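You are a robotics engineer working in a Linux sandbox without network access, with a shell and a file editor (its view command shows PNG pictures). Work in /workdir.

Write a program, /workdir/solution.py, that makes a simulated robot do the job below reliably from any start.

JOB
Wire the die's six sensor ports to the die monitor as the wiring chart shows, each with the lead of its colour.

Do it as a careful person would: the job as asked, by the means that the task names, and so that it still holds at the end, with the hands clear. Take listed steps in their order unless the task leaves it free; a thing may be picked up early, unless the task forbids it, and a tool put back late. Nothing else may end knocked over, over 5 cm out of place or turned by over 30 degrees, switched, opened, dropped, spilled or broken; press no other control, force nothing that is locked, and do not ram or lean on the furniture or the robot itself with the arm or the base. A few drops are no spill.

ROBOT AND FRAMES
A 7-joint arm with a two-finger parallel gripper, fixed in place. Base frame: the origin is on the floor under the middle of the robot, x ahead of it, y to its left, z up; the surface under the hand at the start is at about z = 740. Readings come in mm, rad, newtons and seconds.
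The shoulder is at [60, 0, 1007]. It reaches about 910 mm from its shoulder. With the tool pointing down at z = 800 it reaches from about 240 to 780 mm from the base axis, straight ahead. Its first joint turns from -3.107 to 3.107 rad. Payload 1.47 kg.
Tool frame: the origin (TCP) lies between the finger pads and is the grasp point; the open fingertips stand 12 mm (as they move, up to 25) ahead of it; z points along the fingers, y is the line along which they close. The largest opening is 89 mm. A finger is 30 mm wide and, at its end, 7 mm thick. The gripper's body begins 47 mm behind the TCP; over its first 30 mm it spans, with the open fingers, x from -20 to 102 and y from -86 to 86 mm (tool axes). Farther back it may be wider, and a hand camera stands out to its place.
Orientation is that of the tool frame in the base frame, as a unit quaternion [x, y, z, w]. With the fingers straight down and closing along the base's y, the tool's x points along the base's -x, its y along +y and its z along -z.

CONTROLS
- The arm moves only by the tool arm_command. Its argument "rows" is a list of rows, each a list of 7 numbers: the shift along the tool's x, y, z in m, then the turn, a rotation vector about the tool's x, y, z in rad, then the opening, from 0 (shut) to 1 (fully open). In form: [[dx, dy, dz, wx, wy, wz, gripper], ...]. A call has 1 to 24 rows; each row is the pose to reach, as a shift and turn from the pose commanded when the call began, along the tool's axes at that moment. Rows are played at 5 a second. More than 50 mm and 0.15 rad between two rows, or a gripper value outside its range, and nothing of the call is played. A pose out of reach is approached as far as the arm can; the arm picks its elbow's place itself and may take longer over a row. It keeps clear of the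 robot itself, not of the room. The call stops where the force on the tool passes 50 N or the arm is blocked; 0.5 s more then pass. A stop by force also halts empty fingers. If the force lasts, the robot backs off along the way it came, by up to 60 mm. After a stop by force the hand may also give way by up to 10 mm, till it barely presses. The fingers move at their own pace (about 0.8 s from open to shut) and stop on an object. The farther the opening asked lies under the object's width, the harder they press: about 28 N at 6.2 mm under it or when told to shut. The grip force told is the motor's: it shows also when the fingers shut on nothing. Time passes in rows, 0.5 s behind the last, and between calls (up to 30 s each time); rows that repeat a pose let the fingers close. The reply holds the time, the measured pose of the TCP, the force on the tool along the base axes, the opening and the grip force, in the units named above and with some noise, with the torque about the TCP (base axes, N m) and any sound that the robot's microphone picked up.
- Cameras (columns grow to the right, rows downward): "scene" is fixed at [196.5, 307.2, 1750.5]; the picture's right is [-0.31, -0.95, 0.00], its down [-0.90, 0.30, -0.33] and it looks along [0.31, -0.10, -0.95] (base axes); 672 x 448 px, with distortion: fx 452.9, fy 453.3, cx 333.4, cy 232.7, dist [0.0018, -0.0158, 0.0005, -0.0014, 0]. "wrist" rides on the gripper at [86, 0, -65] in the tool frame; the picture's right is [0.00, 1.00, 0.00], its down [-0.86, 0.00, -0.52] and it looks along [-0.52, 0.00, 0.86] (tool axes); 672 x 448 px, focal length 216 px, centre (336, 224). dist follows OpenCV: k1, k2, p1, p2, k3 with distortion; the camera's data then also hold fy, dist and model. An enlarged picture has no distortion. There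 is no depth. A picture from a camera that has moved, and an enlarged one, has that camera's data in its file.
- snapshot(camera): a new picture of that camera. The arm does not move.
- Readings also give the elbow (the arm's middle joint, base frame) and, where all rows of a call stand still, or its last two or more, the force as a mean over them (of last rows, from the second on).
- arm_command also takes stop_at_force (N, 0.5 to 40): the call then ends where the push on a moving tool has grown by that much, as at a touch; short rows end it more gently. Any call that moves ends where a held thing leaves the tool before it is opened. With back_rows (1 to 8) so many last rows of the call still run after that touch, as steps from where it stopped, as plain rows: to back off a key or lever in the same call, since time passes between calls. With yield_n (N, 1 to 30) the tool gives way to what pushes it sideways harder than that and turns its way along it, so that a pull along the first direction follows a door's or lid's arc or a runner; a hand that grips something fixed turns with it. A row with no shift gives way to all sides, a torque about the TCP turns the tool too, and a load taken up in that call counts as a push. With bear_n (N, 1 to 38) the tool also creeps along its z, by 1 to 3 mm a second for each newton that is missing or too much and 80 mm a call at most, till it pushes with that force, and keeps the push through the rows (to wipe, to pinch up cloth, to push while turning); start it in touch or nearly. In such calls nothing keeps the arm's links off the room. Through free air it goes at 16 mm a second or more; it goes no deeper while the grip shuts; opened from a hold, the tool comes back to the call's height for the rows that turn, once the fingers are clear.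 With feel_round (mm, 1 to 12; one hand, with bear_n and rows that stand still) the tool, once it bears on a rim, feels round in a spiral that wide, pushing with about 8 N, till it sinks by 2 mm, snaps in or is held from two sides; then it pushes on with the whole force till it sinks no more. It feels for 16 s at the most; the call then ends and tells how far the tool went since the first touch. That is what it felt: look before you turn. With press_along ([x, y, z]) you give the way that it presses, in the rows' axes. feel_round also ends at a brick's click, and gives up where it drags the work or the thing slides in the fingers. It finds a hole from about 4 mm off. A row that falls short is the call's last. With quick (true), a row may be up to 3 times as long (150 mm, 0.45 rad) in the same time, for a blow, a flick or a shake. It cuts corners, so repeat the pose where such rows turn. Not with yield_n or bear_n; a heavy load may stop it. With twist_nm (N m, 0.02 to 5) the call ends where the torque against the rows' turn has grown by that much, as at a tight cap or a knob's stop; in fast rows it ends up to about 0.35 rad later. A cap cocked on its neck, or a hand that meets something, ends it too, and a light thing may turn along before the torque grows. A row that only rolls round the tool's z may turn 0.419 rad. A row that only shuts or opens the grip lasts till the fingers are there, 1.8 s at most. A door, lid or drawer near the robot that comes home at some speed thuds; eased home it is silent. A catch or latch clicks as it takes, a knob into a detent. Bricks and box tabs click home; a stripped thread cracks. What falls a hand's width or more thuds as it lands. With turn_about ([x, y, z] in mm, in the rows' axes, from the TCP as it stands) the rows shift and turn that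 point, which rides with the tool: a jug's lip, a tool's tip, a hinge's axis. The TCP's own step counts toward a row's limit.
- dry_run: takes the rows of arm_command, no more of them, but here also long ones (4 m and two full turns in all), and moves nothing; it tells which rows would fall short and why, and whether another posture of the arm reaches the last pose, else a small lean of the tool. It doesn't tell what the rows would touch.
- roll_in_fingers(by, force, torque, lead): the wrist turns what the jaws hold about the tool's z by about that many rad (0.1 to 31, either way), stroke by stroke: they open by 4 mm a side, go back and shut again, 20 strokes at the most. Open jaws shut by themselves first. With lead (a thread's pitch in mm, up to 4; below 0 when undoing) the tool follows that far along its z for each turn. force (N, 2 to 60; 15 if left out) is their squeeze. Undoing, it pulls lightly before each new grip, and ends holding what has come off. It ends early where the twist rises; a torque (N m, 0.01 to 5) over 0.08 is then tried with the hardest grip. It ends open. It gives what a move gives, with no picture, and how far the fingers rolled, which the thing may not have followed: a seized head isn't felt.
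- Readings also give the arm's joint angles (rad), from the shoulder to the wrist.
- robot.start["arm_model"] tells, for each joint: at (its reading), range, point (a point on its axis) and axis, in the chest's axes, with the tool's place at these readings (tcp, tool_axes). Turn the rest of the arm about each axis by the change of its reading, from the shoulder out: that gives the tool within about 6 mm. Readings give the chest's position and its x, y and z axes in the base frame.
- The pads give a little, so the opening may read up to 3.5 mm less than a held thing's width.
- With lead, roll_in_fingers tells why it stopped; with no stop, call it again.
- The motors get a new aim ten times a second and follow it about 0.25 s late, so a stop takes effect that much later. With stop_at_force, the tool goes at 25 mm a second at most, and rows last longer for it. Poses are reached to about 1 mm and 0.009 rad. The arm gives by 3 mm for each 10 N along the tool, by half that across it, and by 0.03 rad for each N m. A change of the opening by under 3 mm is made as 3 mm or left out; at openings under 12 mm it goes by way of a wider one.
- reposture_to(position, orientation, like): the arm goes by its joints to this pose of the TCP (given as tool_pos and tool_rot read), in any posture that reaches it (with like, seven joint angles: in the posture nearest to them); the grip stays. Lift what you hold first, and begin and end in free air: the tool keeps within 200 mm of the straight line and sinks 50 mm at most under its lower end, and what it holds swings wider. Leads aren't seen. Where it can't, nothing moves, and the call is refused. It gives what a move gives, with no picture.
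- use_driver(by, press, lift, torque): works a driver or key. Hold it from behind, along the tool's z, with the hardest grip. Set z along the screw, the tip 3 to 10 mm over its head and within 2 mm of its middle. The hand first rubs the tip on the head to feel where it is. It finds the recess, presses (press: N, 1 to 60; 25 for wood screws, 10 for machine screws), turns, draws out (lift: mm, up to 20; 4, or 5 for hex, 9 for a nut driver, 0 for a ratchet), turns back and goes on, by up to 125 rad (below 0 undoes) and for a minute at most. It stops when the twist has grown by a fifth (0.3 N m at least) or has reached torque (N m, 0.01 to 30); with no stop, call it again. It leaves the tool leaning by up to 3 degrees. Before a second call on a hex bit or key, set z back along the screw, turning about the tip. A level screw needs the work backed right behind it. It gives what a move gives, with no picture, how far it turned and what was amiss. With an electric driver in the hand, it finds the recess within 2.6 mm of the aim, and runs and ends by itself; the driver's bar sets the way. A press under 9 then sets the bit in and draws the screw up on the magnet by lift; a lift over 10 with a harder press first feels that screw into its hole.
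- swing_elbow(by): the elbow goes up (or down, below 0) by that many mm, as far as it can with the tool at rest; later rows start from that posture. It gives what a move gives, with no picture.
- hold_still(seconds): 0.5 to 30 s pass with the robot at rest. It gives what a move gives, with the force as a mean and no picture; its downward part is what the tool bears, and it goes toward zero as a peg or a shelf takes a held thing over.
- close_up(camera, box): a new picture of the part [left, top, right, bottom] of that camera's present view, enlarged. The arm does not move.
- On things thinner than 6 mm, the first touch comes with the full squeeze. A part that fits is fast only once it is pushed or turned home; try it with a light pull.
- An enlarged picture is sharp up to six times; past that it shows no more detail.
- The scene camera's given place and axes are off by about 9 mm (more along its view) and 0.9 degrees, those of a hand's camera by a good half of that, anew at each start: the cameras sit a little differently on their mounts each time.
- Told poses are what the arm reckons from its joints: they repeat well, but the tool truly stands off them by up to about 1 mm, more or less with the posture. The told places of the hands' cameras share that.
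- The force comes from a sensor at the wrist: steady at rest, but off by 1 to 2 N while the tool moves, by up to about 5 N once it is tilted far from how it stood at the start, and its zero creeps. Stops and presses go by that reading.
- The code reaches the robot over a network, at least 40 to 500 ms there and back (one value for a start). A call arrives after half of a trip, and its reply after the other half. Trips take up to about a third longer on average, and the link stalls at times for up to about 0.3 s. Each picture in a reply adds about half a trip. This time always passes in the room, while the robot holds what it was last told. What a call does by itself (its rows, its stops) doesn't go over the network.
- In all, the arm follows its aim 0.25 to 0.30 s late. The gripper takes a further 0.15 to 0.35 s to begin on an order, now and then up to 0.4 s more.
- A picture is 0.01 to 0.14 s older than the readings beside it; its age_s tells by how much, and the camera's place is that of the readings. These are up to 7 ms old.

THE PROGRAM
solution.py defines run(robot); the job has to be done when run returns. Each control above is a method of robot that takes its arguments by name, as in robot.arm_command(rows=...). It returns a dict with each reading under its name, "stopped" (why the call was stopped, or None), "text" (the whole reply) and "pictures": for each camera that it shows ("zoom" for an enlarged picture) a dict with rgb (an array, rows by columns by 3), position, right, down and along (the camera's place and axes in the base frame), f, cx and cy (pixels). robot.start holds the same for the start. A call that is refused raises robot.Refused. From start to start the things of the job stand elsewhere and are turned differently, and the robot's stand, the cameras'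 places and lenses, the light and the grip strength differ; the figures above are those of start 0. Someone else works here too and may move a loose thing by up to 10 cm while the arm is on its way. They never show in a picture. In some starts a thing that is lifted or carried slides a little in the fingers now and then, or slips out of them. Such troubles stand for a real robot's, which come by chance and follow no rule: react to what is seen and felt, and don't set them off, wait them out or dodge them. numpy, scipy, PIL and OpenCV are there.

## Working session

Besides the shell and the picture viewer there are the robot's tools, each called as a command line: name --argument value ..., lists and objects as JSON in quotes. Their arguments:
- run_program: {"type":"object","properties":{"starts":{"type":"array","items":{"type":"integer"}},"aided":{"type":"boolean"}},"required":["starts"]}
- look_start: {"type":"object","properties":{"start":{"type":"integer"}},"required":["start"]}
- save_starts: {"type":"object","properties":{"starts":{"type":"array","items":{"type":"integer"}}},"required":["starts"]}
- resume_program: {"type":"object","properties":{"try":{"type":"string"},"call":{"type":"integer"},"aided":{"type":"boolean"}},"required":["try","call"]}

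Start 0 reads:
time: 0.0
tool_pos: [441.1, -128.0, 1011.4]
tool_rot: [0.0, 1.0, 0.0, 0.0]
contact_force: [0.0, 0.0, 0.0]
moment: [0.0, 0.0, 0.0]
width: 88.9
gripper_force: 0.0
joint angles: [-0.773, -0.274, 0.401, 2.173, 0.113, 1.225, 2.719]
elbow: [51.0, 38.1, 1302.0]
chest position: [0.1, -0.0, 1007.1]
chest axes: [[1.0, 0.0004, 0.0], [-0.0004, 1.0, 0.0], [0.0, 0.0, 1.0]]
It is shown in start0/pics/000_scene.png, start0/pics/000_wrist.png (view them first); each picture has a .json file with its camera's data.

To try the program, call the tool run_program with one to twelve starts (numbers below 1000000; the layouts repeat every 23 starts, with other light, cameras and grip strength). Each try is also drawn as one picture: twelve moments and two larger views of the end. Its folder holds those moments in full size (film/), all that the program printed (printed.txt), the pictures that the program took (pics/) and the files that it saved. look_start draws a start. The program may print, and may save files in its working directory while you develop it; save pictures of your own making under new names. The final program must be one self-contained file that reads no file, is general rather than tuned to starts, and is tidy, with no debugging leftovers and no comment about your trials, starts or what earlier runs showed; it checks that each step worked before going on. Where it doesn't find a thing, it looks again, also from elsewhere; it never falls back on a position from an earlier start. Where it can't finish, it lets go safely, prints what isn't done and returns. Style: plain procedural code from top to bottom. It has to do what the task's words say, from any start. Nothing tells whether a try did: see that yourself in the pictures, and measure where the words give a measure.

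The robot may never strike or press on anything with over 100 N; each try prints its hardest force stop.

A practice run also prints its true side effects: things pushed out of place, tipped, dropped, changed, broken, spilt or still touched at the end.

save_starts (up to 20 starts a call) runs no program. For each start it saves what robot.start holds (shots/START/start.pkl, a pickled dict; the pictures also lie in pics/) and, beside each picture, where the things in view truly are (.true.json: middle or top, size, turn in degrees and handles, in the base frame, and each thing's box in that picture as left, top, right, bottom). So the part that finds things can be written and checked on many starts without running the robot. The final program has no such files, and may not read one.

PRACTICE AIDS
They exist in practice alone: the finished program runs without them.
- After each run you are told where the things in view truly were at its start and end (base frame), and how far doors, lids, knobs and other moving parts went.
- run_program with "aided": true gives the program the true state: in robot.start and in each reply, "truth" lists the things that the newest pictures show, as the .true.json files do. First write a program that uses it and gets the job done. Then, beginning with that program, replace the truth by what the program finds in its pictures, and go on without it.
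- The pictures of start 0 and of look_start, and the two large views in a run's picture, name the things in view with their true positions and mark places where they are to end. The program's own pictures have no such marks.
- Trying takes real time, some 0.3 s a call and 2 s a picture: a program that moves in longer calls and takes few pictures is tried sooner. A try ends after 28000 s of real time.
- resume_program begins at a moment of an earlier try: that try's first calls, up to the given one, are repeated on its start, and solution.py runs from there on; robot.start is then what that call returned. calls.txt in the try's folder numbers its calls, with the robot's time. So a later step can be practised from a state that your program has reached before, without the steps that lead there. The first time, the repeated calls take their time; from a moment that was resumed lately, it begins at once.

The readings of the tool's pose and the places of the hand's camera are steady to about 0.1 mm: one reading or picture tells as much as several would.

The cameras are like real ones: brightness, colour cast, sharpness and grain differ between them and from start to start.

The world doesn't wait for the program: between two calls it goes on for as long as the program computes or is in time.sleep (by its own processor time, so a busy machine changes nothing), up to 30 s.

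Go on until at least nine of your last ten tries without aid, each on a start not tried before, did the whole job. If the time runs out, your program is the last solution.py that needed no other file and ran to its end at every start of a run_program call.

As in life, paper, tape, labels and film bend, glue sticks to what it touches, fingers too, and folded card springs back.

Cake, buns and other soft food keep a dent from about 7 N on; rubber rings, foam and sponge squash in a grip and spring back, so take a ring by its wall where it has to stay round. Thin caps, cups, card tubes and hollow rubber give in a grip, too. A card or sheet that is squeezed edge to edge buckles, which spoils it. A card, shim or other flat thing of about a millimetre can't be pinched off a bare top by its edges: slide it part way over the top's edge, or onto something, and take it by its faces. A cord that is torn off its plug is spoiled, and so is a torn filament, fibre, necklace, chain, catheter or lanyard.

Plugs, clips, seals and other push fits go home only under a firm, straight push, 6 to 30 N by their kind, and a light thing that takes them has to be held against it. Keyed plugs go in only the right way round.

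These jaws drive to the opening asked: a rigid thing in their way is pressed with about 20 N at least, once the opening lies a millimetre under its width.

```bash
cd /workdir; ls -laR . | head -50; cat start0/pics/*.json; nproc; free -g; python3 -V
```

```text
.:
total 16
drwxr-xr-x  4 agent agent 4096 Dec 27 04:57 .
drwxr-xr-x 22 root  root  4096 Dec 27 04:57 ..
drwxr-xr-x  2 agent agent 4096 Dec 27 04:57 pics
drwxr-xr-x  3 agent agent 4096 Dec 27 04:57 start0

./pics:
total 8
drwxr-xr-x 2 agent agent 4096 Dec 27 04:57 .
drwxr-xr-x 4 agent agent 4096 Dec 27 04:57 ..

./start0:
total 12
drwxr-xr-x 3 agent agent 4096 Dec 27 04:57 .
drwxr-xr-x 4 agent agent 4096 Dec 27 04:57 ..
drwxr-xr-x 2 agent agent 4096 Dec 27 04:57 pics

./start0/pics:
total 768
drwxr-xr-x 2 agent agent   4096 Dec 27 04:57 .
drwxr-xr-x 3 agent agent   4096 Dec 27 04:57 ..
-rw-r--r-- 1 agent agent    275 Jan  1  1970 000_scene.json
-rw-r--r-- 1 agent agent 388630 Jan  1  1970 000_scene.png
-rw-r--r-- 1 agent agent    195 Jan  1  1970 000_wrist.json
-rw-r--r-- 1 agent agent 379826 Jan  1  1970 000_wrist.png
{"position": [196.5, 307.2, 1750.5], "right": [-0.3125, -0.9499, 0.0], "down": [-0.8982, 0.2954, -0.3256], "along": [0.3093, -0.1017, -0.9455], "f": 452.9, "cx": 333.4, "cy": 232.7, "fy": 453.3, "dist": [0.0018, -0.0158, 0.0005, -0.0014, 0], "model": "radial", "age_s": 0.08}{"position": [354.8, -127.6, 1075.3], "right": [0.0002, 1.0, -0.0006], "down": [0.8561, 0.0002, 0.5168], "along": [0.5168, -0.0006, -0.8561], "f": 216.4, "cx": 336.0, "cy": 224.0, "age_s": 0.033}2
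               total        used        free      shared  buff/cache   available
Mem:               3           0           3           0           0           3
Swap:              0           0           0
Python 3.13.15
```

View /workdir/start0/pics/000_scene.png

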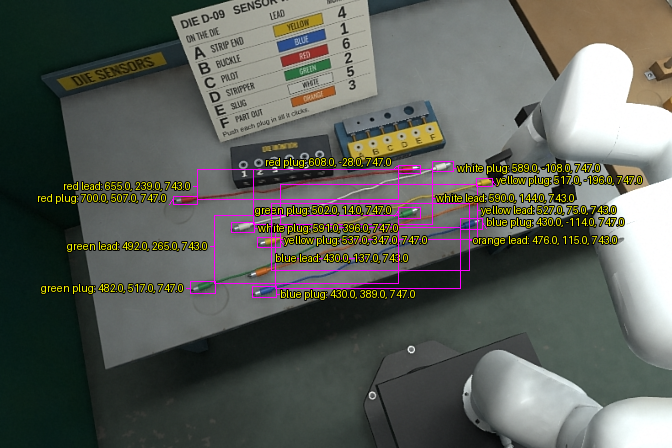

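View /workdir/start0/pics/000_wrist.png

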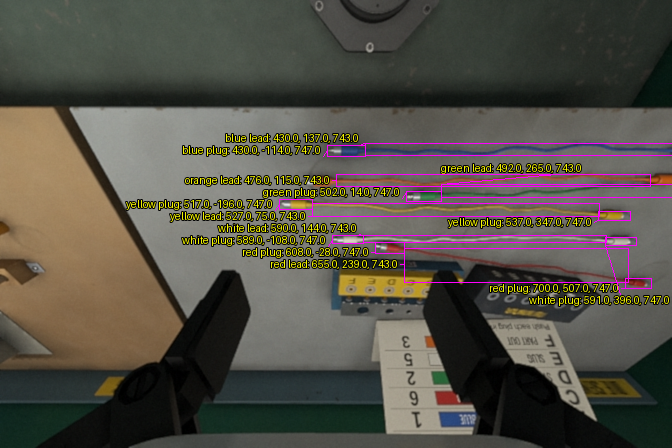

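save_starts --starts '[0,1,2,3,4,5,6,7,8,9,10,11]'

```text
shots/0: start.pkl, pics/000_scene.true.json, pics/000_wrist.true.json
shots/1: start.pkl, pics/000_scene.true.json, pics/000_wrist.true.json
shots/2: start.pkl, pics/000_scene.true.json, pics/000_wrist.true.json
shots/3: start.pkl, pics/000_scene.true.json, pics/000_wrist.true.json
shots/4: start.pkl, pics/000_scene.true.json, pics/000_wrist.true.json
shots/5: start.pkl, pics/000_scene.true.json, pics/000_wrist.true.json
shots/6: start.pkl, pics/000_scene.true.json, pics/000_wrist.true.json
shots/7: start.pkl, pics/000_scene.true.json, pics/000_wrist.true.json
shots/8: start.pkl, pics/000_scene.true.json, pics/000_wrist.true.json
shots/9: start.pkl, pics/000_scene.true.json, pics/000_wrist.true.json
shots/10: start.pkl, pics/000_scene.true.json, pics/000_wrist.true.json
shots/11: start.pkl, pics/000_scene.true.json, pics/000_wrist.true.json
```

```bash
cd /workdir; ls -R shots/0; cat shots/0/pics/000_scene.true.json; echo; python3 -c "
import pickle
d=pickle.load(open('shots/0/start.pkl','rb'))
for k,v in d.items():
    if k=='pictures':
        for c,p in v.items(): print(c,{a:(b if a!='rgb' else b.shape) for a,b in p.items()})
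    else: print(k,v)
"; pip list 2>/dev/null; fc-list | head
```

```text
shots/0:
pics
start.pkl

shots/0/pics:
000_scene.json
000_scene.png
000_scene.true.json
000_wrist.json
000_wrist.png
000_wrist.true.json
{"time_s": 0.0, "things": [{"name": "yellow lead", "centre": [527.0, 75.0, 743.0], "corners": [[536.0, 321.0, 747.0], [518.0, -170.0, 747.0], [518.0, -170.0, 747.0], [536.0, 321.0, 747.0]], "top_z": 747.0, "box": [280, 184, 477, 239]}, {"name": "yellow plug", "centre": [537.0, 347.0, 747.0], "size": [15.0, 15.0, 56.0], "yaw": -2.0, "tilt": 90, "foot_top_z": [740.0, 755.0], "box": [257, 237, 280, 247]}, {"name": "yellow plug", "centre": [517.0, -196.0, 747.0], "size": [15.0, 15.0, 56.0], "yaw": 178.0, "tilt": 90, "foot_top_z": [740.0, 755.0], "box": [476, 178, 492, 186]}, {"name": "blue lead", "centre": [430.0, 137.0, 743.0], "corners": [[430.0, 363.0, 747.0], [430.0, -89.0, 747.0], [430.0, -89.0, 747.0], [430.0, 363.0, 747.0]], "top_z": 747.0, "box": [275, 227, 460, 288]}, {"name": "blue plug", "centre": [430.0, 389.0, 747.0], "size": [15.0, 15.0, 56.0], "yaw": -180.0, "tilt": 90, "foot_top_z": [740.0, 755.0], "box": [252, 286, 276, 297]}, {"name": "blue plug", "centre": [430.0, -114.0, 747.0], "size": [15.0, 15.0, 56.0], "yaw": 0.0, "tilt": 90, "foot_top_z": [740.0, 755.0], "box": [460, 218, 482, 229]}, {"name": "red lead", "centre": [655.0, 239.0, 743.0], "corners": [[612.0, -3.0, 747.0], [612.0, -3.0, 747.0], [695.0, 482.0, 747.0], [695.0, 482.0, 747.0]], "top_z": 747.0, "box": [197, 169, 398, 199]}, {"name": "red plug", "centre": [700.0, 507.0, 747.0], "size": [15.0, 15.0, 56.0], "yaw": -10.0, "tilt": 90, "foot_top_z": [739.0, 756.0], "box": [173, 196, 197, 204]}, {"name": "red plug", "centre": [608.0, -28.0, 747.0], "size": [15.0, 15.0, 56.0], "yaw": 170.0, "tilt":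 90, "foot_top_z": [739.0, 756.0], "box": [398, 165, 420, 173]}, {"name": "green lead", "centre": [492.0, 265.0, 743.0], "corners": [[483.0, 491.0, 747.0], [501.0, 39.0, 747.0], [501.0, 39.0, 747.0], [483.0, 491.0, 747.0]], "top_z": 747.0, "box": [214, 215, 398, 283]}, {"name": "green plug", "centre": [482.0, 517.0, 747.0], "size": [15.0, 15.0, 56.0], "yaw": 2.0, "tilt": 90, "foot_top_z": [740.0, 755.0], "box": [190, 281, 215, 293]}, {"name": "green plug", "centre": [502.0, 14.0, 747.0], "size": [15.0, 15.0, 56.0], "yaw": -177.0, "tilt": 90, "foot_top_z": [740.0, 755.0], "box": [398, 207, 420, 218]}, {"name": "white lead", "centre": [590.0, 144.0, 743.0], "corners": [[591.0, 370.0, 747.0], [589.0, -82.0, 747.0], [589.0, -82.0, 747.0], [591.0, 370.0, 747.0]], "top_z": 747.0, "box": [253, 169, 432, 224]}, {"name": "white plug", "centre": [591.0, 396.0, 747.0], "size": [15.0, 15.0, 56.0], "yaw": -1.0, "tilt": 90, "foot_top_z": [740.0, 755.0], "box": [231, 222, 254, 232]}, {"name": "white plug", "centre": [589.0, -108.0, 747.0], "size": [15.0, 15.0, 56.0], "yaw": -180.0, "tilt": 90, "foot_top_z": [740.0, 755.0], "box": [432, 161, 453, 171]}, {"name": "orange lead", "centre": [476.0, 115.0, 743.0], "corners": [[473.0, 361.0, 747.0], [478.0, -131.0, 747.0], [478.0, -131.0, 747.0], [473.0, 361.0, 747.0]], "top_z": 747.0, "box": [271, 203, 469, 270]}]}
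stopped None
text time: 0.0
tool_pos: [441.1, -128.0, 1011.4]
tool_rot: [0.0, 1.0, 0.0, 0.0]
contact_force: [0.0, 0.0, 0.0]
moment: [0.0, 0.0, 0.0]
width: 88.9
gripper_force: 0.0
joint angles: [-0.773, -0.274, 0.401, 2.173, 0.113, 1.225, 2.719]
elbow: [51.0, 38.1, 1302.0]
chest position: [0.1, -0.0, 1007.1]
chest axes: [[1.0, 0.0004, 0.0], [-0.0004, 1.0, 0.0], [0.0, 0.0, 1.0]]
time 0.0
tool_pos [441.1, -128.0, 1011.4]
tool_rot [0.0, 1.0, 0.0, 0.0]
contact_force [0.0, 0.0, 0.0]
moment [0.0, 0.0, 0.0]
width 88.9
gripper_force 0.0
joint angles [-0.773, -0.274, 0.401, 2.173, 0.113, 1.225, 2.719]
elbow [51.0, 38.1, 1302.0]
chest position [0.1, -0.0, 1007.1]
chest axes [[1.0, 0.0004, 0.0], [-0.0004, 1.0, 0.0], [0.0, 0.0, 1.0]]
scene {'position': array([ 196.5,  307.2, 1750.5]), 'right': array([-0.3125, -0.9499,  0.    ]), 'down': array([-0.8982,  0.2954, -0.3256]), 'along': array([ 0.3093, -0.1017, -0.9455]), 'f': 452.9, 'cx': 333.4, 'cy': 232.7, 'fy': 453.3, 'dist': array([ 0.0018, -0.0158,  0.0005, -0.0014,  0.    ]), 'model': 'radial', 'age_s': 0.08, 'rgb': (448, 672, 3)}
wrist {'position': array([ 354.8, -127.6, 1075.3]), 'right': array([ 2.e-04,  1.e+00, -6.e-04]), 'down': array([8.561e-01, 2.000e-04, 5.168e-01]), 'along': array([ 5.168e-01, -6.000e-04, -8.561e-01]), 'f': 216.4, 'cx': 336.0, 'cy': 224.0, 'age_s': 0.033, 'rgb': (448, 672, 3)}
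arm_model {'at': [-0.77231, -0.27454, 0.40177, 2.17328, 0.11327, 1.2247, 2.7187], 'range': [[-3.05433, 3.05433], [-2.02458, 2.05949], [-3.05433, 3.05433], [-0.05236, 3.15905], [-3.05433, 3.05433], [-1.65806, 3.10669], [-3.05433, 3.05433]], 'point': [[60.0, 0.0, 0.0], [60.0, 0.0, 0.0], [3.1, 55.4, 282.0], [50.7, 37.7, 295.1], [371.9, -97.2, 251.1], [371.9, -97.2, 251.1], [441.2, -128.4, 154.1]], 'axis': [[0.0, 0.0, 1.0], [0.6978, 0.7163, 0.0], [-0.1942, 0.1892, 0.9625], [0.3727, 0.9219, -0.106], [0.8577, -0.3859, -0.3399], [0.4104, 0.9119, 0.0003], [-0.0005, 0.0006, -1.0]], 'slides': [False, False, False, False, False, False, False], 'tcp': [441.1, -128.3, 4.3], 'tool_axes': [[-1.0, -0.0001, 0.0005], [-0.0001, 1.0, 0.0006], [-0.0005, 0.0006, -1.0]]}bash: fc-list: command not found
```

View /workdir/pics/m0.png

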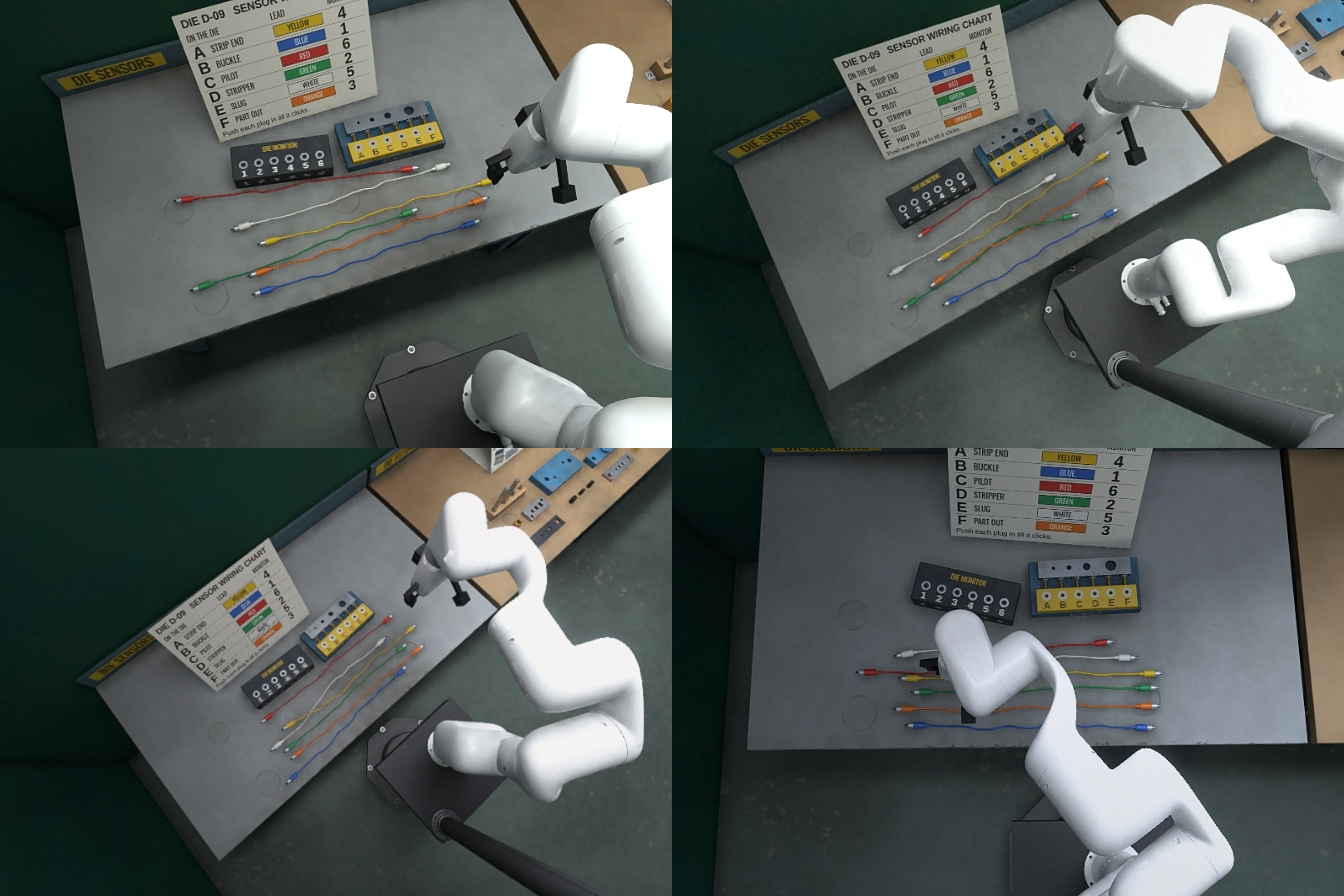

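View /workdir/pics/m1.png

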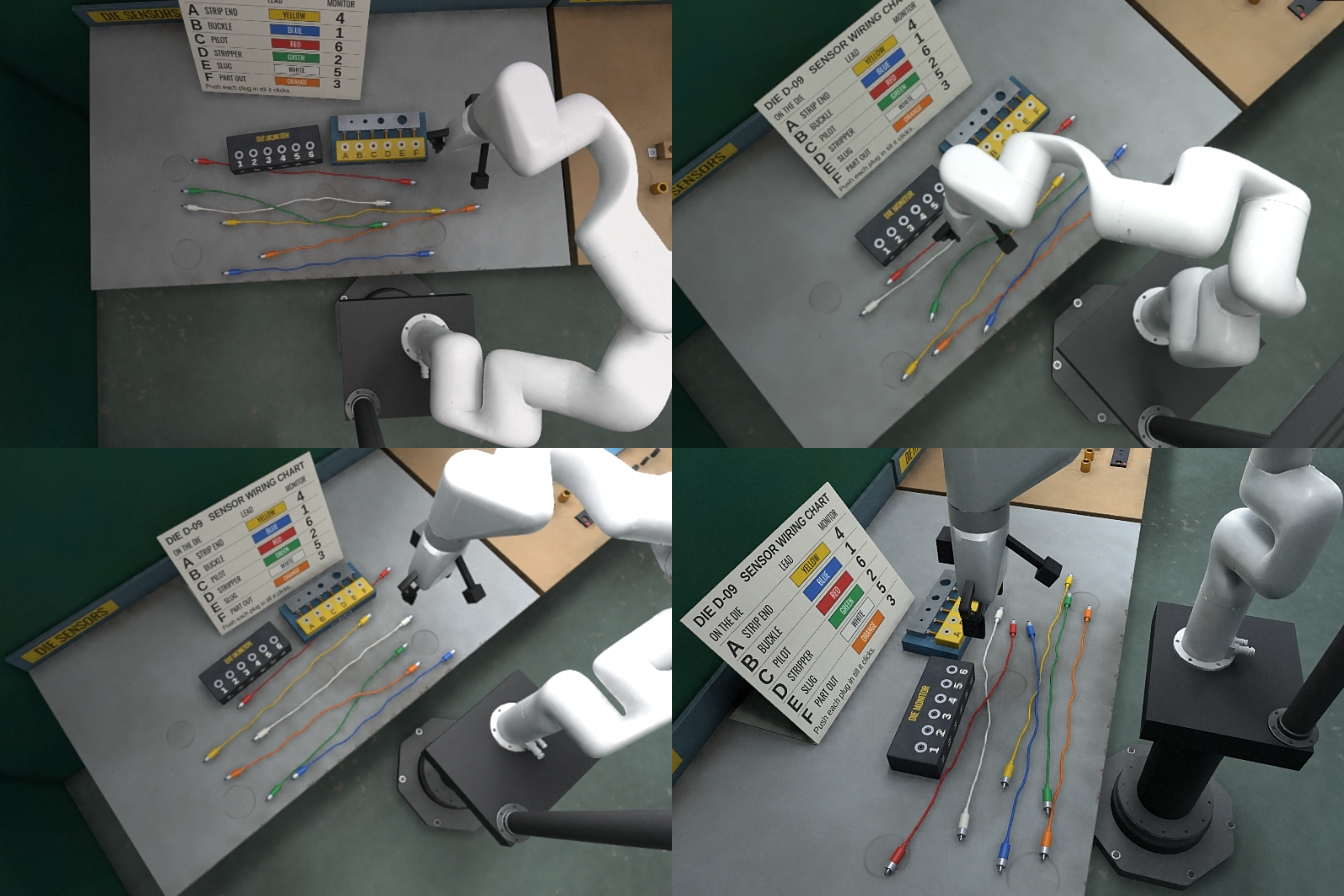

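View /workdir/pics/m2.png

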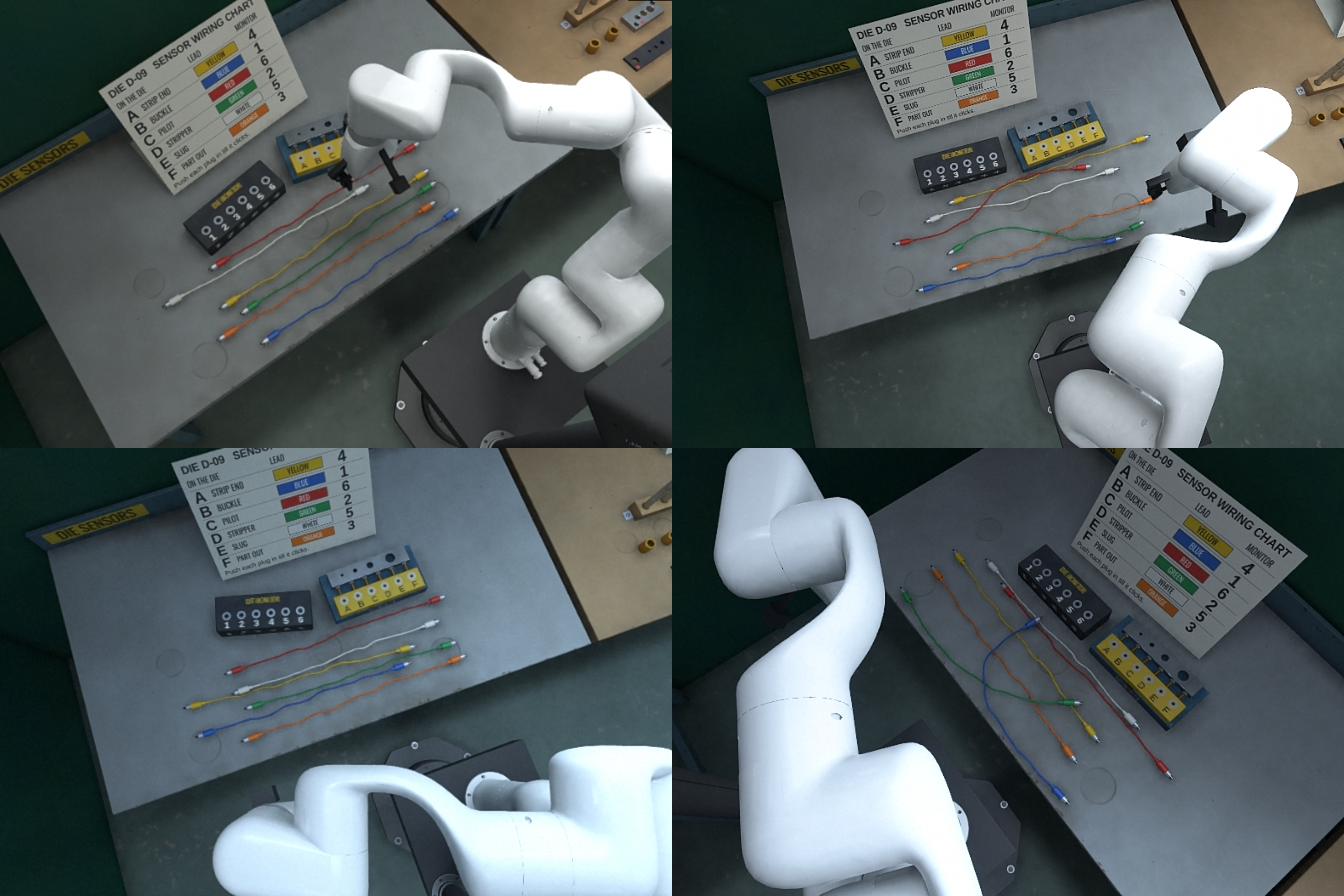

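save_starts --starts '[12,13,14,15,16,17,18,19,20,21,22,23,24,25,26,27]'

```text
shots/12: start.pkl, pics/000_scene.true.json, pics/000_wrist.true.json
shots/13: start.pkl, pics/000_scene.true.json, pics/000_wrist.true.json
shots/14: start.pkl, pics/000_scene.true.json, pics/000_wrist.true.json
shots/15: start.pkl, pics/000_scene.true.json, pics/000_wrist.true.json
shots/16: start.pkl, pics/000_scene.true.json, pics/000_wrist.true.json
shots/17: start.pkl, pics/000_scene.true.json, pics/000_wrist.true.json
shots/18: start.pkl, pics/000_scene.true.json, pics/000_wrist.true.json
shots/19: start.pkl, pics/000_scene.true.json, pics/000_wrist.true.json
shots/20: start.pkl, pics/000_scene.true.json, pics/000_wrist.true.json
shots/21: start.pkl, pics/000_scene.true.json, pics/000_wrist.true.json
shots/22: start.pkl, pics/000_scene.true.json, pics/000_wrist.true.json
shots/23: start.pkl, pics/000_scene.true.json, pics/000_wrist.true.json
shots/24: start.pkl, pics/000_scene.true.json, pics/000_wrist.true.json
shots/25: start.pkl, pics/000_scene.true.json, pics/000_wrist.true.json
shots/26: start.pkl, pics/000_scene.true.json, pics/000_wrist.true.json
shots/27: start.pkl, pics/000_scene.true.json, pics/000_wrist.true.json
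```

```bash
cd /workdir; python3 -c "
import cv2,numpy as np,scipy,PIL
for g in range(3,7):
    ims=[cv2.imread(f'shots/{i}/pics/000_scene.png') for i in range(4*g,4*g+4)]
    cv2.imwrite(f'pics/m{g}.png',np.vstack([np.hstack(ims[:2]),np.hstack(ims[2:])]))
import pickle,json
for i in range(28):
    d=pickle.load(open(f'shots/{i}/start.pkl','rb'))
    print(i,d['tool_pos'],d['tool_rot'],d['joint angles'],d['chest position'],d['pictures']['scene']['position'],d['pictures']['scene']['f'],d['pictures']['wrist']['f'],d['pictures']['wrist']['position']-np.array(d['tool_pos']), 'dist' in d['pictures']['wrist'])
for i in range(28):
    t=json.load(open(f'shots/{i}/pics/000_scene.true.json'))['things']
    print(i,[(x['name'][:2],[int(v) for v in x['centre']],x.get('yaw')) for x in t if 'lead' not in x['name']])
"
```

```text
0 [441.1, -128.0, 1011.4] [0.0, 1.0, 0.0, 0.0] [-0.773, -0.274, 0.401, 2.173, 0.113, 1.225, 2.719] [0.1, -0.0, 1007.1] [ 196.5  307.2 1750.5] 452.9 216.4 [-86.3   0.4  63.9] False
1 [373.3, 44.5, 1086.9] [0.0, 1.0, 0.0, 0.0] [1.323, -0.869, -0.721, 2.159, -0.532, 1.691, -2.403] [-0.0, 0.1, 1006.9] [ 146.2  380.  1772.3] 386.0 216.4 [-87.3  -0.2  63.6] False
2 [439.1, -149.5, 1058.6] [0.0, 1.0, -0.001, 0.001] [-0.801, -0.265, 0.372, 2.033, 0.098, 1.356, 2.679] [-0.1, -0.1, 1007.0] [ 283.6  301.9 1792.9] 319.3 216.4 [-86.7   0.8  63.8] False
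3 [450.0, 287.5, 995.6] [0.0, 1.0, 0.0, 0.0] [0.553, 0.031, 0.082, 1.922, -0.002, 1.189, -2.505] [-0.0, -0.2, 1007.0] [ 235.4  218.7 2112.7] 616.7 216.4 [-86.4  -0.8  63.8] False
4 [488.8, -41.5, 1007.3] [-0.001, 1.0, -0.002, 0.0] [1.468, -0.747, -1.206, 2.04, -0.698, 1.457, -2.669] [0.1, 0.0, 1007.1] [ 254.   235.9 1831.1] 418.0 216.4 [-85.5   0.7  63.6] False
5 [442.0, 199.2, 999.9] [0.0, 1.0, 0.0, 0.0] [0.735, -0.154, -0.239, 2.107, -0.04, 1.183, -2.628] [0.0, -0.1, 1007.0] [ 181.   356.2 2095.6] 616.7 216.4 [-86.9   0.1  64. ] False
6 [409.0, 85.0, 1077.0] [0.001, 1.0, 0.001, 0.0] [1.491, -0.757, -0.846, 2.084, -0.541, 1.609, -2.36] [0.1, -0.0, 1007.1] [ 190.8  504.6 1782.3] 405.4 216.4 [-85.4  -0.5  63.7] False
7 [448.1, 289.9, 1021.7] [0.001, 1.0, 0.0, 0.0] [0.586, 0.021, 0.056, 1.859, -0.002, 1.262, -2.498] [0.1, 0.0, 1007.0] [ 267.5  853.8 1543.8] 517.6 216.4 [-86.7  -0.5  63.8] False
8 [466.5, 98.6, 1011.1] [0.0, 1.0, 0.0, -0.001] [1.63, -0.604, -1.129, 2.089, -0.55, 1.374, -2.44] [0.0, -0.2, 1007.0] [  52.9  447.1 2032.2] 594.5 216.4 [-86.4   0.9  63.9] False
9 [433.2, -123.6, 1056.3] [-0.001, 1.0, -0.001, 0.0] [-1.728, -0.752, 1.002, 2.04, 0.611, 1.569, 2.262] [-0.0, 0.0, 1007.0] [ 268.7  269.9 1794.3] 405.5 216.4 [-86.3   0.6  63.9] False
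10 [212.3, 426.8, 1091.5] [0.0, 1.0, 0.0, 0.0] [1.218, -0.084, 0.009, 1.777, 0.0, 1.449, -1.915] [-0.3, 0.1, 1006.9] [ 268.6  318.4 1791.3] 430.4 216.4 [-86.7   0.8  63.8] False
11 [185.0, 306.2, 1099.9] [0.0, 1.0, 0.0, 0.0] [1.161, -0.49, 0.016, 2.122, 0.007, 1.51, -1.967] [0.0, -0.1, 1007.0] [ 174.1  -90.3 1729.6] 446.8 216.4 [-86.    0.9  63.6] False
12 [460.2, 122.5, 1011.1] [0.0, 1.0, 0.0, 0.0] [1.662, -0.572, -1.119, 2.093, -0.522, 1.354, -2.405] [-0.0, 0.1, 1007.0] [ 226.9  559.4 1734. ] 461.7 216.4 [-86.5  -0.5  64. ] False
13 [204.7, 327.9, 1061.6] [-0.001, 1.0, 0.0, 0.0] [1.173, -0.41, -0.016, 2.171, -0.005, 1.382, -1.981] [0.2, -0.1, 1006.9] [ 314.4  -91.4 1776.9] 473.8 216.4 [-85.5  -0.6  63.6] False
14 [224.0, 352.0, 1017.7] [0.0, 1.0, 0.0, 0.0] [1.154, -0.302, -0.017, 2.203, -0.005, 1.241, -2.002] [0.1, 0.1, 1007.0] [ 268.8  109.  1768.3] 472.9 216.4 [-86.8   0.6  64.1] False
15 [430.3, -171.1, 1057.1] [0.0, 1.0, 0.0, 0.0] [-0.756, -0.253, 0.284, 2.035, 0.072, 1.351, 2.646] [0.1, 0.1, 1006.9] [ 229.9  156.4 1755.4] 453.4 216.4 [-85.6  -0.3  63.6] False
16 [248.0, 306.9, 1033.4] [0.0, 1.0, 0.0, 0.0] [1.028, -0.405, -0.007, 2.246, -0.003, 1.3, -2.117] [0.0, -0.1, 1007.0] [ 240.   -50.5 1808.9] 578.4 216.4 [-87.1   0.   63.7] False
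17 [270.1, 354.9, 1099.9] [-0.001, 1.0, 0.0, 0.0] [1.025, -0.218, 0.01, 1.89, 0.002, 1.47, -2.108] [0.1, -0.0, 1007.0] [ 347.2  423.8 1782.8] 404.0 216.4 [-85.7   0.4  63.7] False
18 [410.5, 74.2, 1040.3] [0.0, 1.0, -0.002, 0.0] [1.255, -0.648, -0.791, 2.204, -0.449, 1.442, -2.501] [-0.1, -0.0, 1006.9] [ 165.   547.8 1734.4] 419.8 216.4 [-86.8   0.   64.1] False
19 [87.6, 411.1, 1006.8] [0.0, 1.0, 0.0, 0.0] [1.504, -0.216, -0.002, 2.154, 0.0, 1.203, -1.639] [-0.1, 0.0, 1007.1] [ 156.7  231.6 1743.5] 598.1 216.4 [-85.2   0.   63.7] False
20 [402.0, 103.3, 1104.6] [0.0, 1.0, 0.0, 0.0] [1.262, -0.572, -0.688, 2.021, -0.353, 1.581, -2.489] [-0.1, -0.0, 1006.8] [ 180.3  672.8 1599.6] 468.1 216.4 [-85.8  -0.1  64.1] False
21 [477.6, -214.6, 999.9] [-0.001, 1.0, 0.0, 0.0] [-0.44, -0.021, -0.035, 1.969, 0.0, 1.192, 2.667] [-0.1, -0.0, 1007.0] [ 335.4   82.  1781.6] 555.1 216.4 [-87.3  -0.4  63.8] False
22 [442.7, 212.9, 1075.7] [0.0, 1.0, 0.0, 0.0] [0.689, -0.141, -0.168, 1.881, -0.024, 1.4, -2.613] [0.0, 0.1, 1007.0] [ 385.4  206.6 1827. ] 382.2 216.4 [-85.5   0.2  63.9] False
23 [380.1, 277.4, 1095.7] [-0.001, 1.0, 0.0, 0.0] [0.707, -0.183, 0.005, 1.869, 0.002, 1.456, -2.429] [0.1, 0.0, 1007.1] [ 367.5  388.9 1777.6] 433.4 216.4 [-86.2  -1.   63.6] False
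24 [422.8, 111.2, 1009.2] [0.0, 1.0, 0.0, 0.0] [1.375, -0.569, -0.883, 2.229, -0.445, 1.325, -2.447] [0.0, -0.0, 1007.0] [ 230.   226.7 1801.4] 438.2 216.4 [-86.    1.1  63.7] False
25 [187.0, 308.1, 1002.0] [0.0, 1.0, 0.0, 0.001] [1.161, -0.49, 0.016, 2.402, 0.007, 1.229, -1.969] [0.0, 0.1, 1007.0] [ 201.    79.7 1797.8] 505.7 216.4 [-86.9  -0.8  63.6] False
26 [368.8, 333.8, 1011.4] [0.0, 1.0, 0.0, 0.0] [0.819, -0.075, 0.005, 1.997, 0.0, 1.22, -2.318] [0.1, -0.1, 1007.0] [ 401.9  443.5 1752.5] 435.2 216.4 [-86.7   0.6  63.7] False
27 [104.7, 383.7, 1042.5] [0.0, 1.0, 0.0, 0.0] [1.447, -0.314, 0.007, 2.143, 0.002, 1.312, -1.689] [-0.1, -0.1, 1006.9] [ 213.9  214.2 1825.3] 598.1 216.4 [-86.8  -0.8  63.8] False
0 [('ye', [537, 347, 747], -2.0), ('ye', [517, -196, 747], 178.0), ('bl', [430, 389, 747], -180.0), ('bl', [430, -114, 747], 0.0), ('re', [700, 507, 747], -10.0), ('re', [608, -28, 747], 170.0), ('gr', [482, 517, 747], 2.0), ('gr', [502, 14, 747], -177.0), ('wh', [591, 396, 747], -1.0), ('wh', [589, -108, 747], -180.0)]
1 [('ye', [386, 441, 747], 4.0), ('ye', [424, -101, 747], -176.0), ('bl', [271, 477, 747], 180.0), ('bl', [266, -27, 747], -1.0), ('re', [474, 457, 747], -172.0), ('re', [547, -82, 748], 33.0), ('gr', [319, 577, 747], -176.0), ('gr', [315, 81, 747], -18.0), ('wh', [415, 571, 747], 3.0), ('wh', [441, 68, 747], -177.0)]
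2 [('ye', [450, 341, 748], -178.0), ('ye', [428, -199, 747], -1.0), ('bl', [315, 436, 747], -177.0), ('bl', [339, -66, 747], 2.0), ('re', [516, 379, 747], -1.0), ('re', [509, -164, 747], 179.0), ('gr', [394, 381, 747], 0.0), ('gr', [398, -123, 747], -179.0), ('wh', [425, 412, 747], -3.0), ('wh', [463, -87, 747], -176.0)]
3 [('ye', [481, 441, 747], 0.0), ('ye', [485, -102, 747], -180.0), ('bl', [375, 424, 747], 179.0), ('bl', [364, -79, 747], -2.0), ('re', [496, 538, 747], 0.0), ('re', [559, 3, 747], -174.0), ('gr', [450, 412, 747], 0.0), ('gr', [453, -91, 747], -179.0), ('wh', [537, 453, 747], -169.0), ('wh', [523, -48, 747], -2.0)]
4 [('ye', [382, 489, 747], -179.0), ('ye', [386, -52, 747], 180.0), ('bl', [253, 488, 747], -177.0), ('bl', [276, -15, 747], 2.0), ('re', [546, 559, 747], -8.0), ('re', [466, 21, 747], 171.0), ('gr', [469, 587, 747], -2.0), ('gr', [357, 102, 747], -176.0), ('wh', [426, 589, 747], -10.0), ('wh', [413, 90, 747], 178.0)]
5 [('ye', [337, 489, 747], 9.0), ('ye', [440, -43, 747], -170.0), ('bl', [300, 293, 748], 15.0), ('bl', [395, -201, 747], -171.0), ('re', [515, 384, 747], 2.0), ('re', [531, -159, 747], -178.0), ('gr', [401, 365, 747], -147.0), ('gr', [417, -123, 747], 4.0), ('wh', [499, 468, 747], -2.0), ('wh', [488, -35, 747], 179.0)]
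6 [('ye', [489, 644, 747], 5.0), ('ye', [534, 102, 747], -175.0), ('bl', [316, 499, 747], 179.0), ('bl', [309, -5, 747], -1.0), ('re', [550, 499, 747], -171.0), ('re', [612, -41, 747], 8.0), ('gr', [318, 577, 747], -170.0), ('gr', [403, 84, 747], 3.0), ('wh', [453, 518, 747], 0.0), ('wh', [458, 15, 747], -179.0)]
7 [('ye', [385, 397, 747], -1.0), ('ye', [372, -146, 747], 179.0), ('bl', [356, 535, 747], 2.0), ('bl', [424, 40, 747], -156.0), ('re', [515, 582, 747], -12.0), ('re', [462, 44, 747], -168.0), ('gr', [310, 425, 747], -167.0), ('gr', [362, -75, 747], 2.0), ('wh', [431, 503, 747], -173.0), ('wh', [502, 9, 747], 0.0)]
8 [('ye', [486, 452, 747], 0.0), ('ye', [486, -92, 747], -180.0), ('bl', [367, 420, 747], 180.0), ('bl', [364, -84, 747], -1.0), ('re', [578, 424, 747], -2.0), ('re', [559, -119, 747], 178.0), ('gr', [449, 420, 747], 0.0), ('gr', [450, -83, 747], -179.0), ('wh', [562, 553, 747], -3.0), ('wh', [538, 50, 747], 178.0)]
9 [('ye', [622, 304, 747], 3.0), ('ye', [651, -239, 747], -177.0), ('bl', [416, 439, 747], 178.0), ('bl', [400, -64, 747], -2.0), ('re', [551, 469, 747], -5.0), ('re', [617, -55, 747], 172.0), ('gr', [494, 340, 747], 17.0), ('gr', [421, -139, 747], -171.0), ('wh', [591, 377, 747], -173.0), ('wh', [585, -125, 747], 0.0)]
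10 [('ye', [508, 599, 747], -4.0), ('ye', [469, 57, 747], 176.0), ('bl', [433, 591, 747], 180.0), ('bl', [431, 87, 747], 0.0), ('re', [558, 481, 747], 1.0), ('re', [564, -63, 747], -179.0), ('gr', [458, 459, 747], -2.0), ('gr', [443, -44, 747], 179.0), ('wh', [505, 478, 747], 0.0), ('wh', [508, -25, 747], -179.0)]
11 [('ye', [471, 502, 747], -3.0), ('ye', [440, -40, 747], 177.0), ('bl', [503, 245, 751], 82.0), ('bl', [302, -99, 747], 5.0), ('re', [509, 351, 747], -1.0), ('re', [510, -192, 747], 180.0), ('gr', [305, 493, 747], 174.0), ('gr', [447, 40, 751], 47.0), ('wh', [521, 430, 747], -178.0), ('wh', [528, -73, 747], -178.0)]
12 [('ye', [386, 502, 747], 0.0), ('ye', [386, -42, 747], -180.0), ('bl', [277, 390, 747], 4.0), ('bl', [309, -113, 747], -176.0), ('re', [473, 562, 747], -5.0), ('re', [470, 27, 747], 168.0), ('gr', [279, 563, 747], 173.0), ('gr', [358, 78, 747], 0.0), ('wh', [492, 426, 747], 0.0), ('wh', [446, -72, 747], 175.0)]
13 [('ye', [388, 491, 747], 0.0), ('ye', [392, -52, 747], -180.0), ('bl', [263, 354, 747], -179.0), ('bl', [272, -149, 747], 1.0), ('re', [429, 508, 747], 4.0), ('re', [470, -34, 747], -176.0), ('gr', [473, 311, 747], 3.0), ('gr', [499, -192, 747], -177.0), ('wh', [423, 432, 747], 0.0), ('wh', [423, -72, 747], -179.0)]
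14 [('ye', [440, 512, 747], 0.0), ('ye', [440, -31, 747], 180.0), ('bl', [330, 467, 747], -180.0), ('bl', [329, -37, 747], 0.0), ('re', [506, 590, 747], 178.0), ('re', [731, 282, 747], 117.0), ('gr', [401, 551, 747], -1.0), ('gr', [394, 47, 747], 180.0), ('wh', [471, 424, 747], 4.0), ('wh', [499, -78, 747], -169.0)]
15 [('ye', [527, 400, 747], -1.0), ('ye', [529, -141, 747], 173.0), ('bl', [404, 368, 747], -179.0), ('bl', [411, -135, 747], 1.0), ('re', [608, 405, 747], 0.0), ('re', [609, -138, 747], -180.0), ('gr', [445, 280, 748], 28.0), ('gr', [568, -202, 747], -177.0), ('wh', [597, 498, 747], -1.0), ('wh', [590, -5, 747], 180.0)]
16 [('ye', [532, 264, 747], -1.0), ('ye', [527, -279, 747], 180.0), ('bl', [312, 370, 747], 180.0), ('bl', [311, -133, 747], 0.0), ('re', [598, 427, 747], -9.0), ('re', [502, -108, 747], 175.0), ('gr', [412, 294, 747], 174.0), ('gr', [395, -209, 747], -1.0), ('wh', [530, 409, 747], -9.0), ('wh', [456, -89, 747], 172.0)]
17 [('ye', [451, 658, 747], -176.0), ('ye', [488, 117, 747], -176.0), ('bl', [348, 506, 747], -177.0), ('bl', [357, 3, 747], 1.0), ('re', [611, 568, 748], -8.0), ('re', [563, 46, 747], 176.0), ('gr', [515, 536, 747], 160.0), ('gr', [449, 42, 747], -2.0), ('wh', [642, 642, 747], 166.0), ('wh', [537, 150, 747], -7.0)]
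18 [('ye', [373, 676, 747], -173.0), ('ye', [444, 140, 747], 1.0), ('bl', [319, 505, 747], -179.0), ('bl', [331, 2, 747], 1.0), ('re', [616, 633, 747], -10.0), ('re', [464, 117, 748], 151.0), ('gr', [419, 514, 747], 166.0), ('gr', [396, 16, 747], -1.0), ('wh', [483, 480, 747], 2.0), ('wh', [530, -21, 747], -177.0)]
19 [('ye', [451, 608, 747], -13.0), ('ye', [439, 69, 747], 178.0), ('bl', [321, 535, 747], 179.0), ('bl', [308, 31, 747], -2.0), ('re', [518, 591, 747], 0.0), ('re', [513, 47, 747], 180.0), ('gr', [409, 508, 747], -1.0), ('gr', [405, 5, 747], -180.0), ('wh', [727, 263, 770], 32.0), ('wh', [470, -7, 747], 4.0)]
20 [('ye', [486, 473, 747], 0.0), ('ye', [485, -71, 747], 180.0), ('bl', [379, 371, 748], -24.0), ('bl', [351, -128, 747], 177.0), ('re', [569, 451, 747], 0.0), ('re', [564, -92, 747], 179.0), ('gr', [451, 447, 747], 0.0), ('gr', [450, -56, 747], -180.0), ('wh', [533, 372, 747], -1.0), ('wh', [527, -131, 747], 180.0)]
21 [('ye', [532, 475, 747], -8.0), ('ye', [508, -62, 747], 158.0), ('bl', [557, -18, 748], 14.0), ('bl', [361, -164, 747], 0.0), ('re', [557, 320, 747], 1.0), ('re', [571, -223, 747], -179.0), ('gr', [440, 273, 747], -9.0), ('gr', [481, -229, 747], 1.0), ('wh', [492, 360, 747], 168.0), ('wh', [510, -123, 747], -15.0)]
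22 [('ye', [561, 442, 747], -6.0), ('ye', [526, -98, 747], 176.0), ('bl', [451, 439, 747], 177.0), ('bl', [421, -64, 747], -4.0), ('re', [714, 402, 747], 167.0), ('re', [637, -134, 747], 0.0), ('gr', [499, 332, 747], -1.0), ('gr', [499, -172, 747], -179.0), ('wh', [623, 435, 747], -6.0), ('wh', [572, -65, 747], 175.0)]
23 [('ye', [537, 347, 747], -2.0), ('ye', [517, -196, 747], 178.0), ('bl', [430, 389, 747], -180.0), ('bl', [430, -114, 747], 0.0), ('re', [700, 507, 747], -10.0), ('re', [608, -28, 747], 170.0), ('gr', [482, 517, 747], 2.0), ('gr', [502, 14, 747], -177.0), ('wh', [591, 396, 747], -1.0), ('wh', [589, -108, 747], -180.0)]
24 [('ye', [386, 441, 747], 4.0), ('ye', [424, -101, 747], -176.0), ('bl', [271, 477, 747], 180.0), ('bl', [266, -27, 747], -1.0), ('re', [474, 457, 747], -172.0), ('re', [547, -82, 748], 33.0), ('gr', [319, 577, 747], -176.0), ('gr', [315, 81, 747], -18.0), ('wh', [415, 571, 747], 3.0), ('wh', [441, 68, 747], -177.0)]
25 [('ye', [450, 341, 748], -178.0), ('ye', [428, -199, 747], -1.0), ('bl', [315, 436, 747], -177.0), ('bl', [339, -66, 747], 2.0), ('re', [516, 379, 747], -1.0), ('re', [509, -164, 747], 179.0), ('gr', [394, 381, 747], 0.0), ('gr', [398, -123, 747], -179.0), ('wh', [425, 412, 747], -3.0), ('wh', [463, -87, 747], -176.0)]
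26 [('ye', [481, 441, 747], 0.0), ('ye', [485, -102, 747], -180.0), ('bl', [375, 424, 747], 179.0), ('bl', [364, -79, 747], -2.0), ('re', [496, 538, 747], 0.0), ('re', [559, 3, 747], -174.0), ('gr', [450, 412, 747], 0.0), ('gr', [453, -91, 747], -179.0), ('wh', [537, 453, 747], -169.0), ('wh', [523, -48, 747], -2.0)]
27 [('ye', [382, 489, 747], -179.0), ('ye', [386, -52, 747], 180.0), ('bl', [253, 488, 747], -177.0), ('bl', [276, -15, 747], 2.0), ('re', [546, 559, 747], -8.0), ('re', [466, 21, 747], 171.0), ('gr', [469, 587, 747], -2.0), ('gr', [357, 102, 747], -176.0), ('wh', [426, 589, 747], -10.0), ('wh', [413, 90, 747], 178.0)]
```

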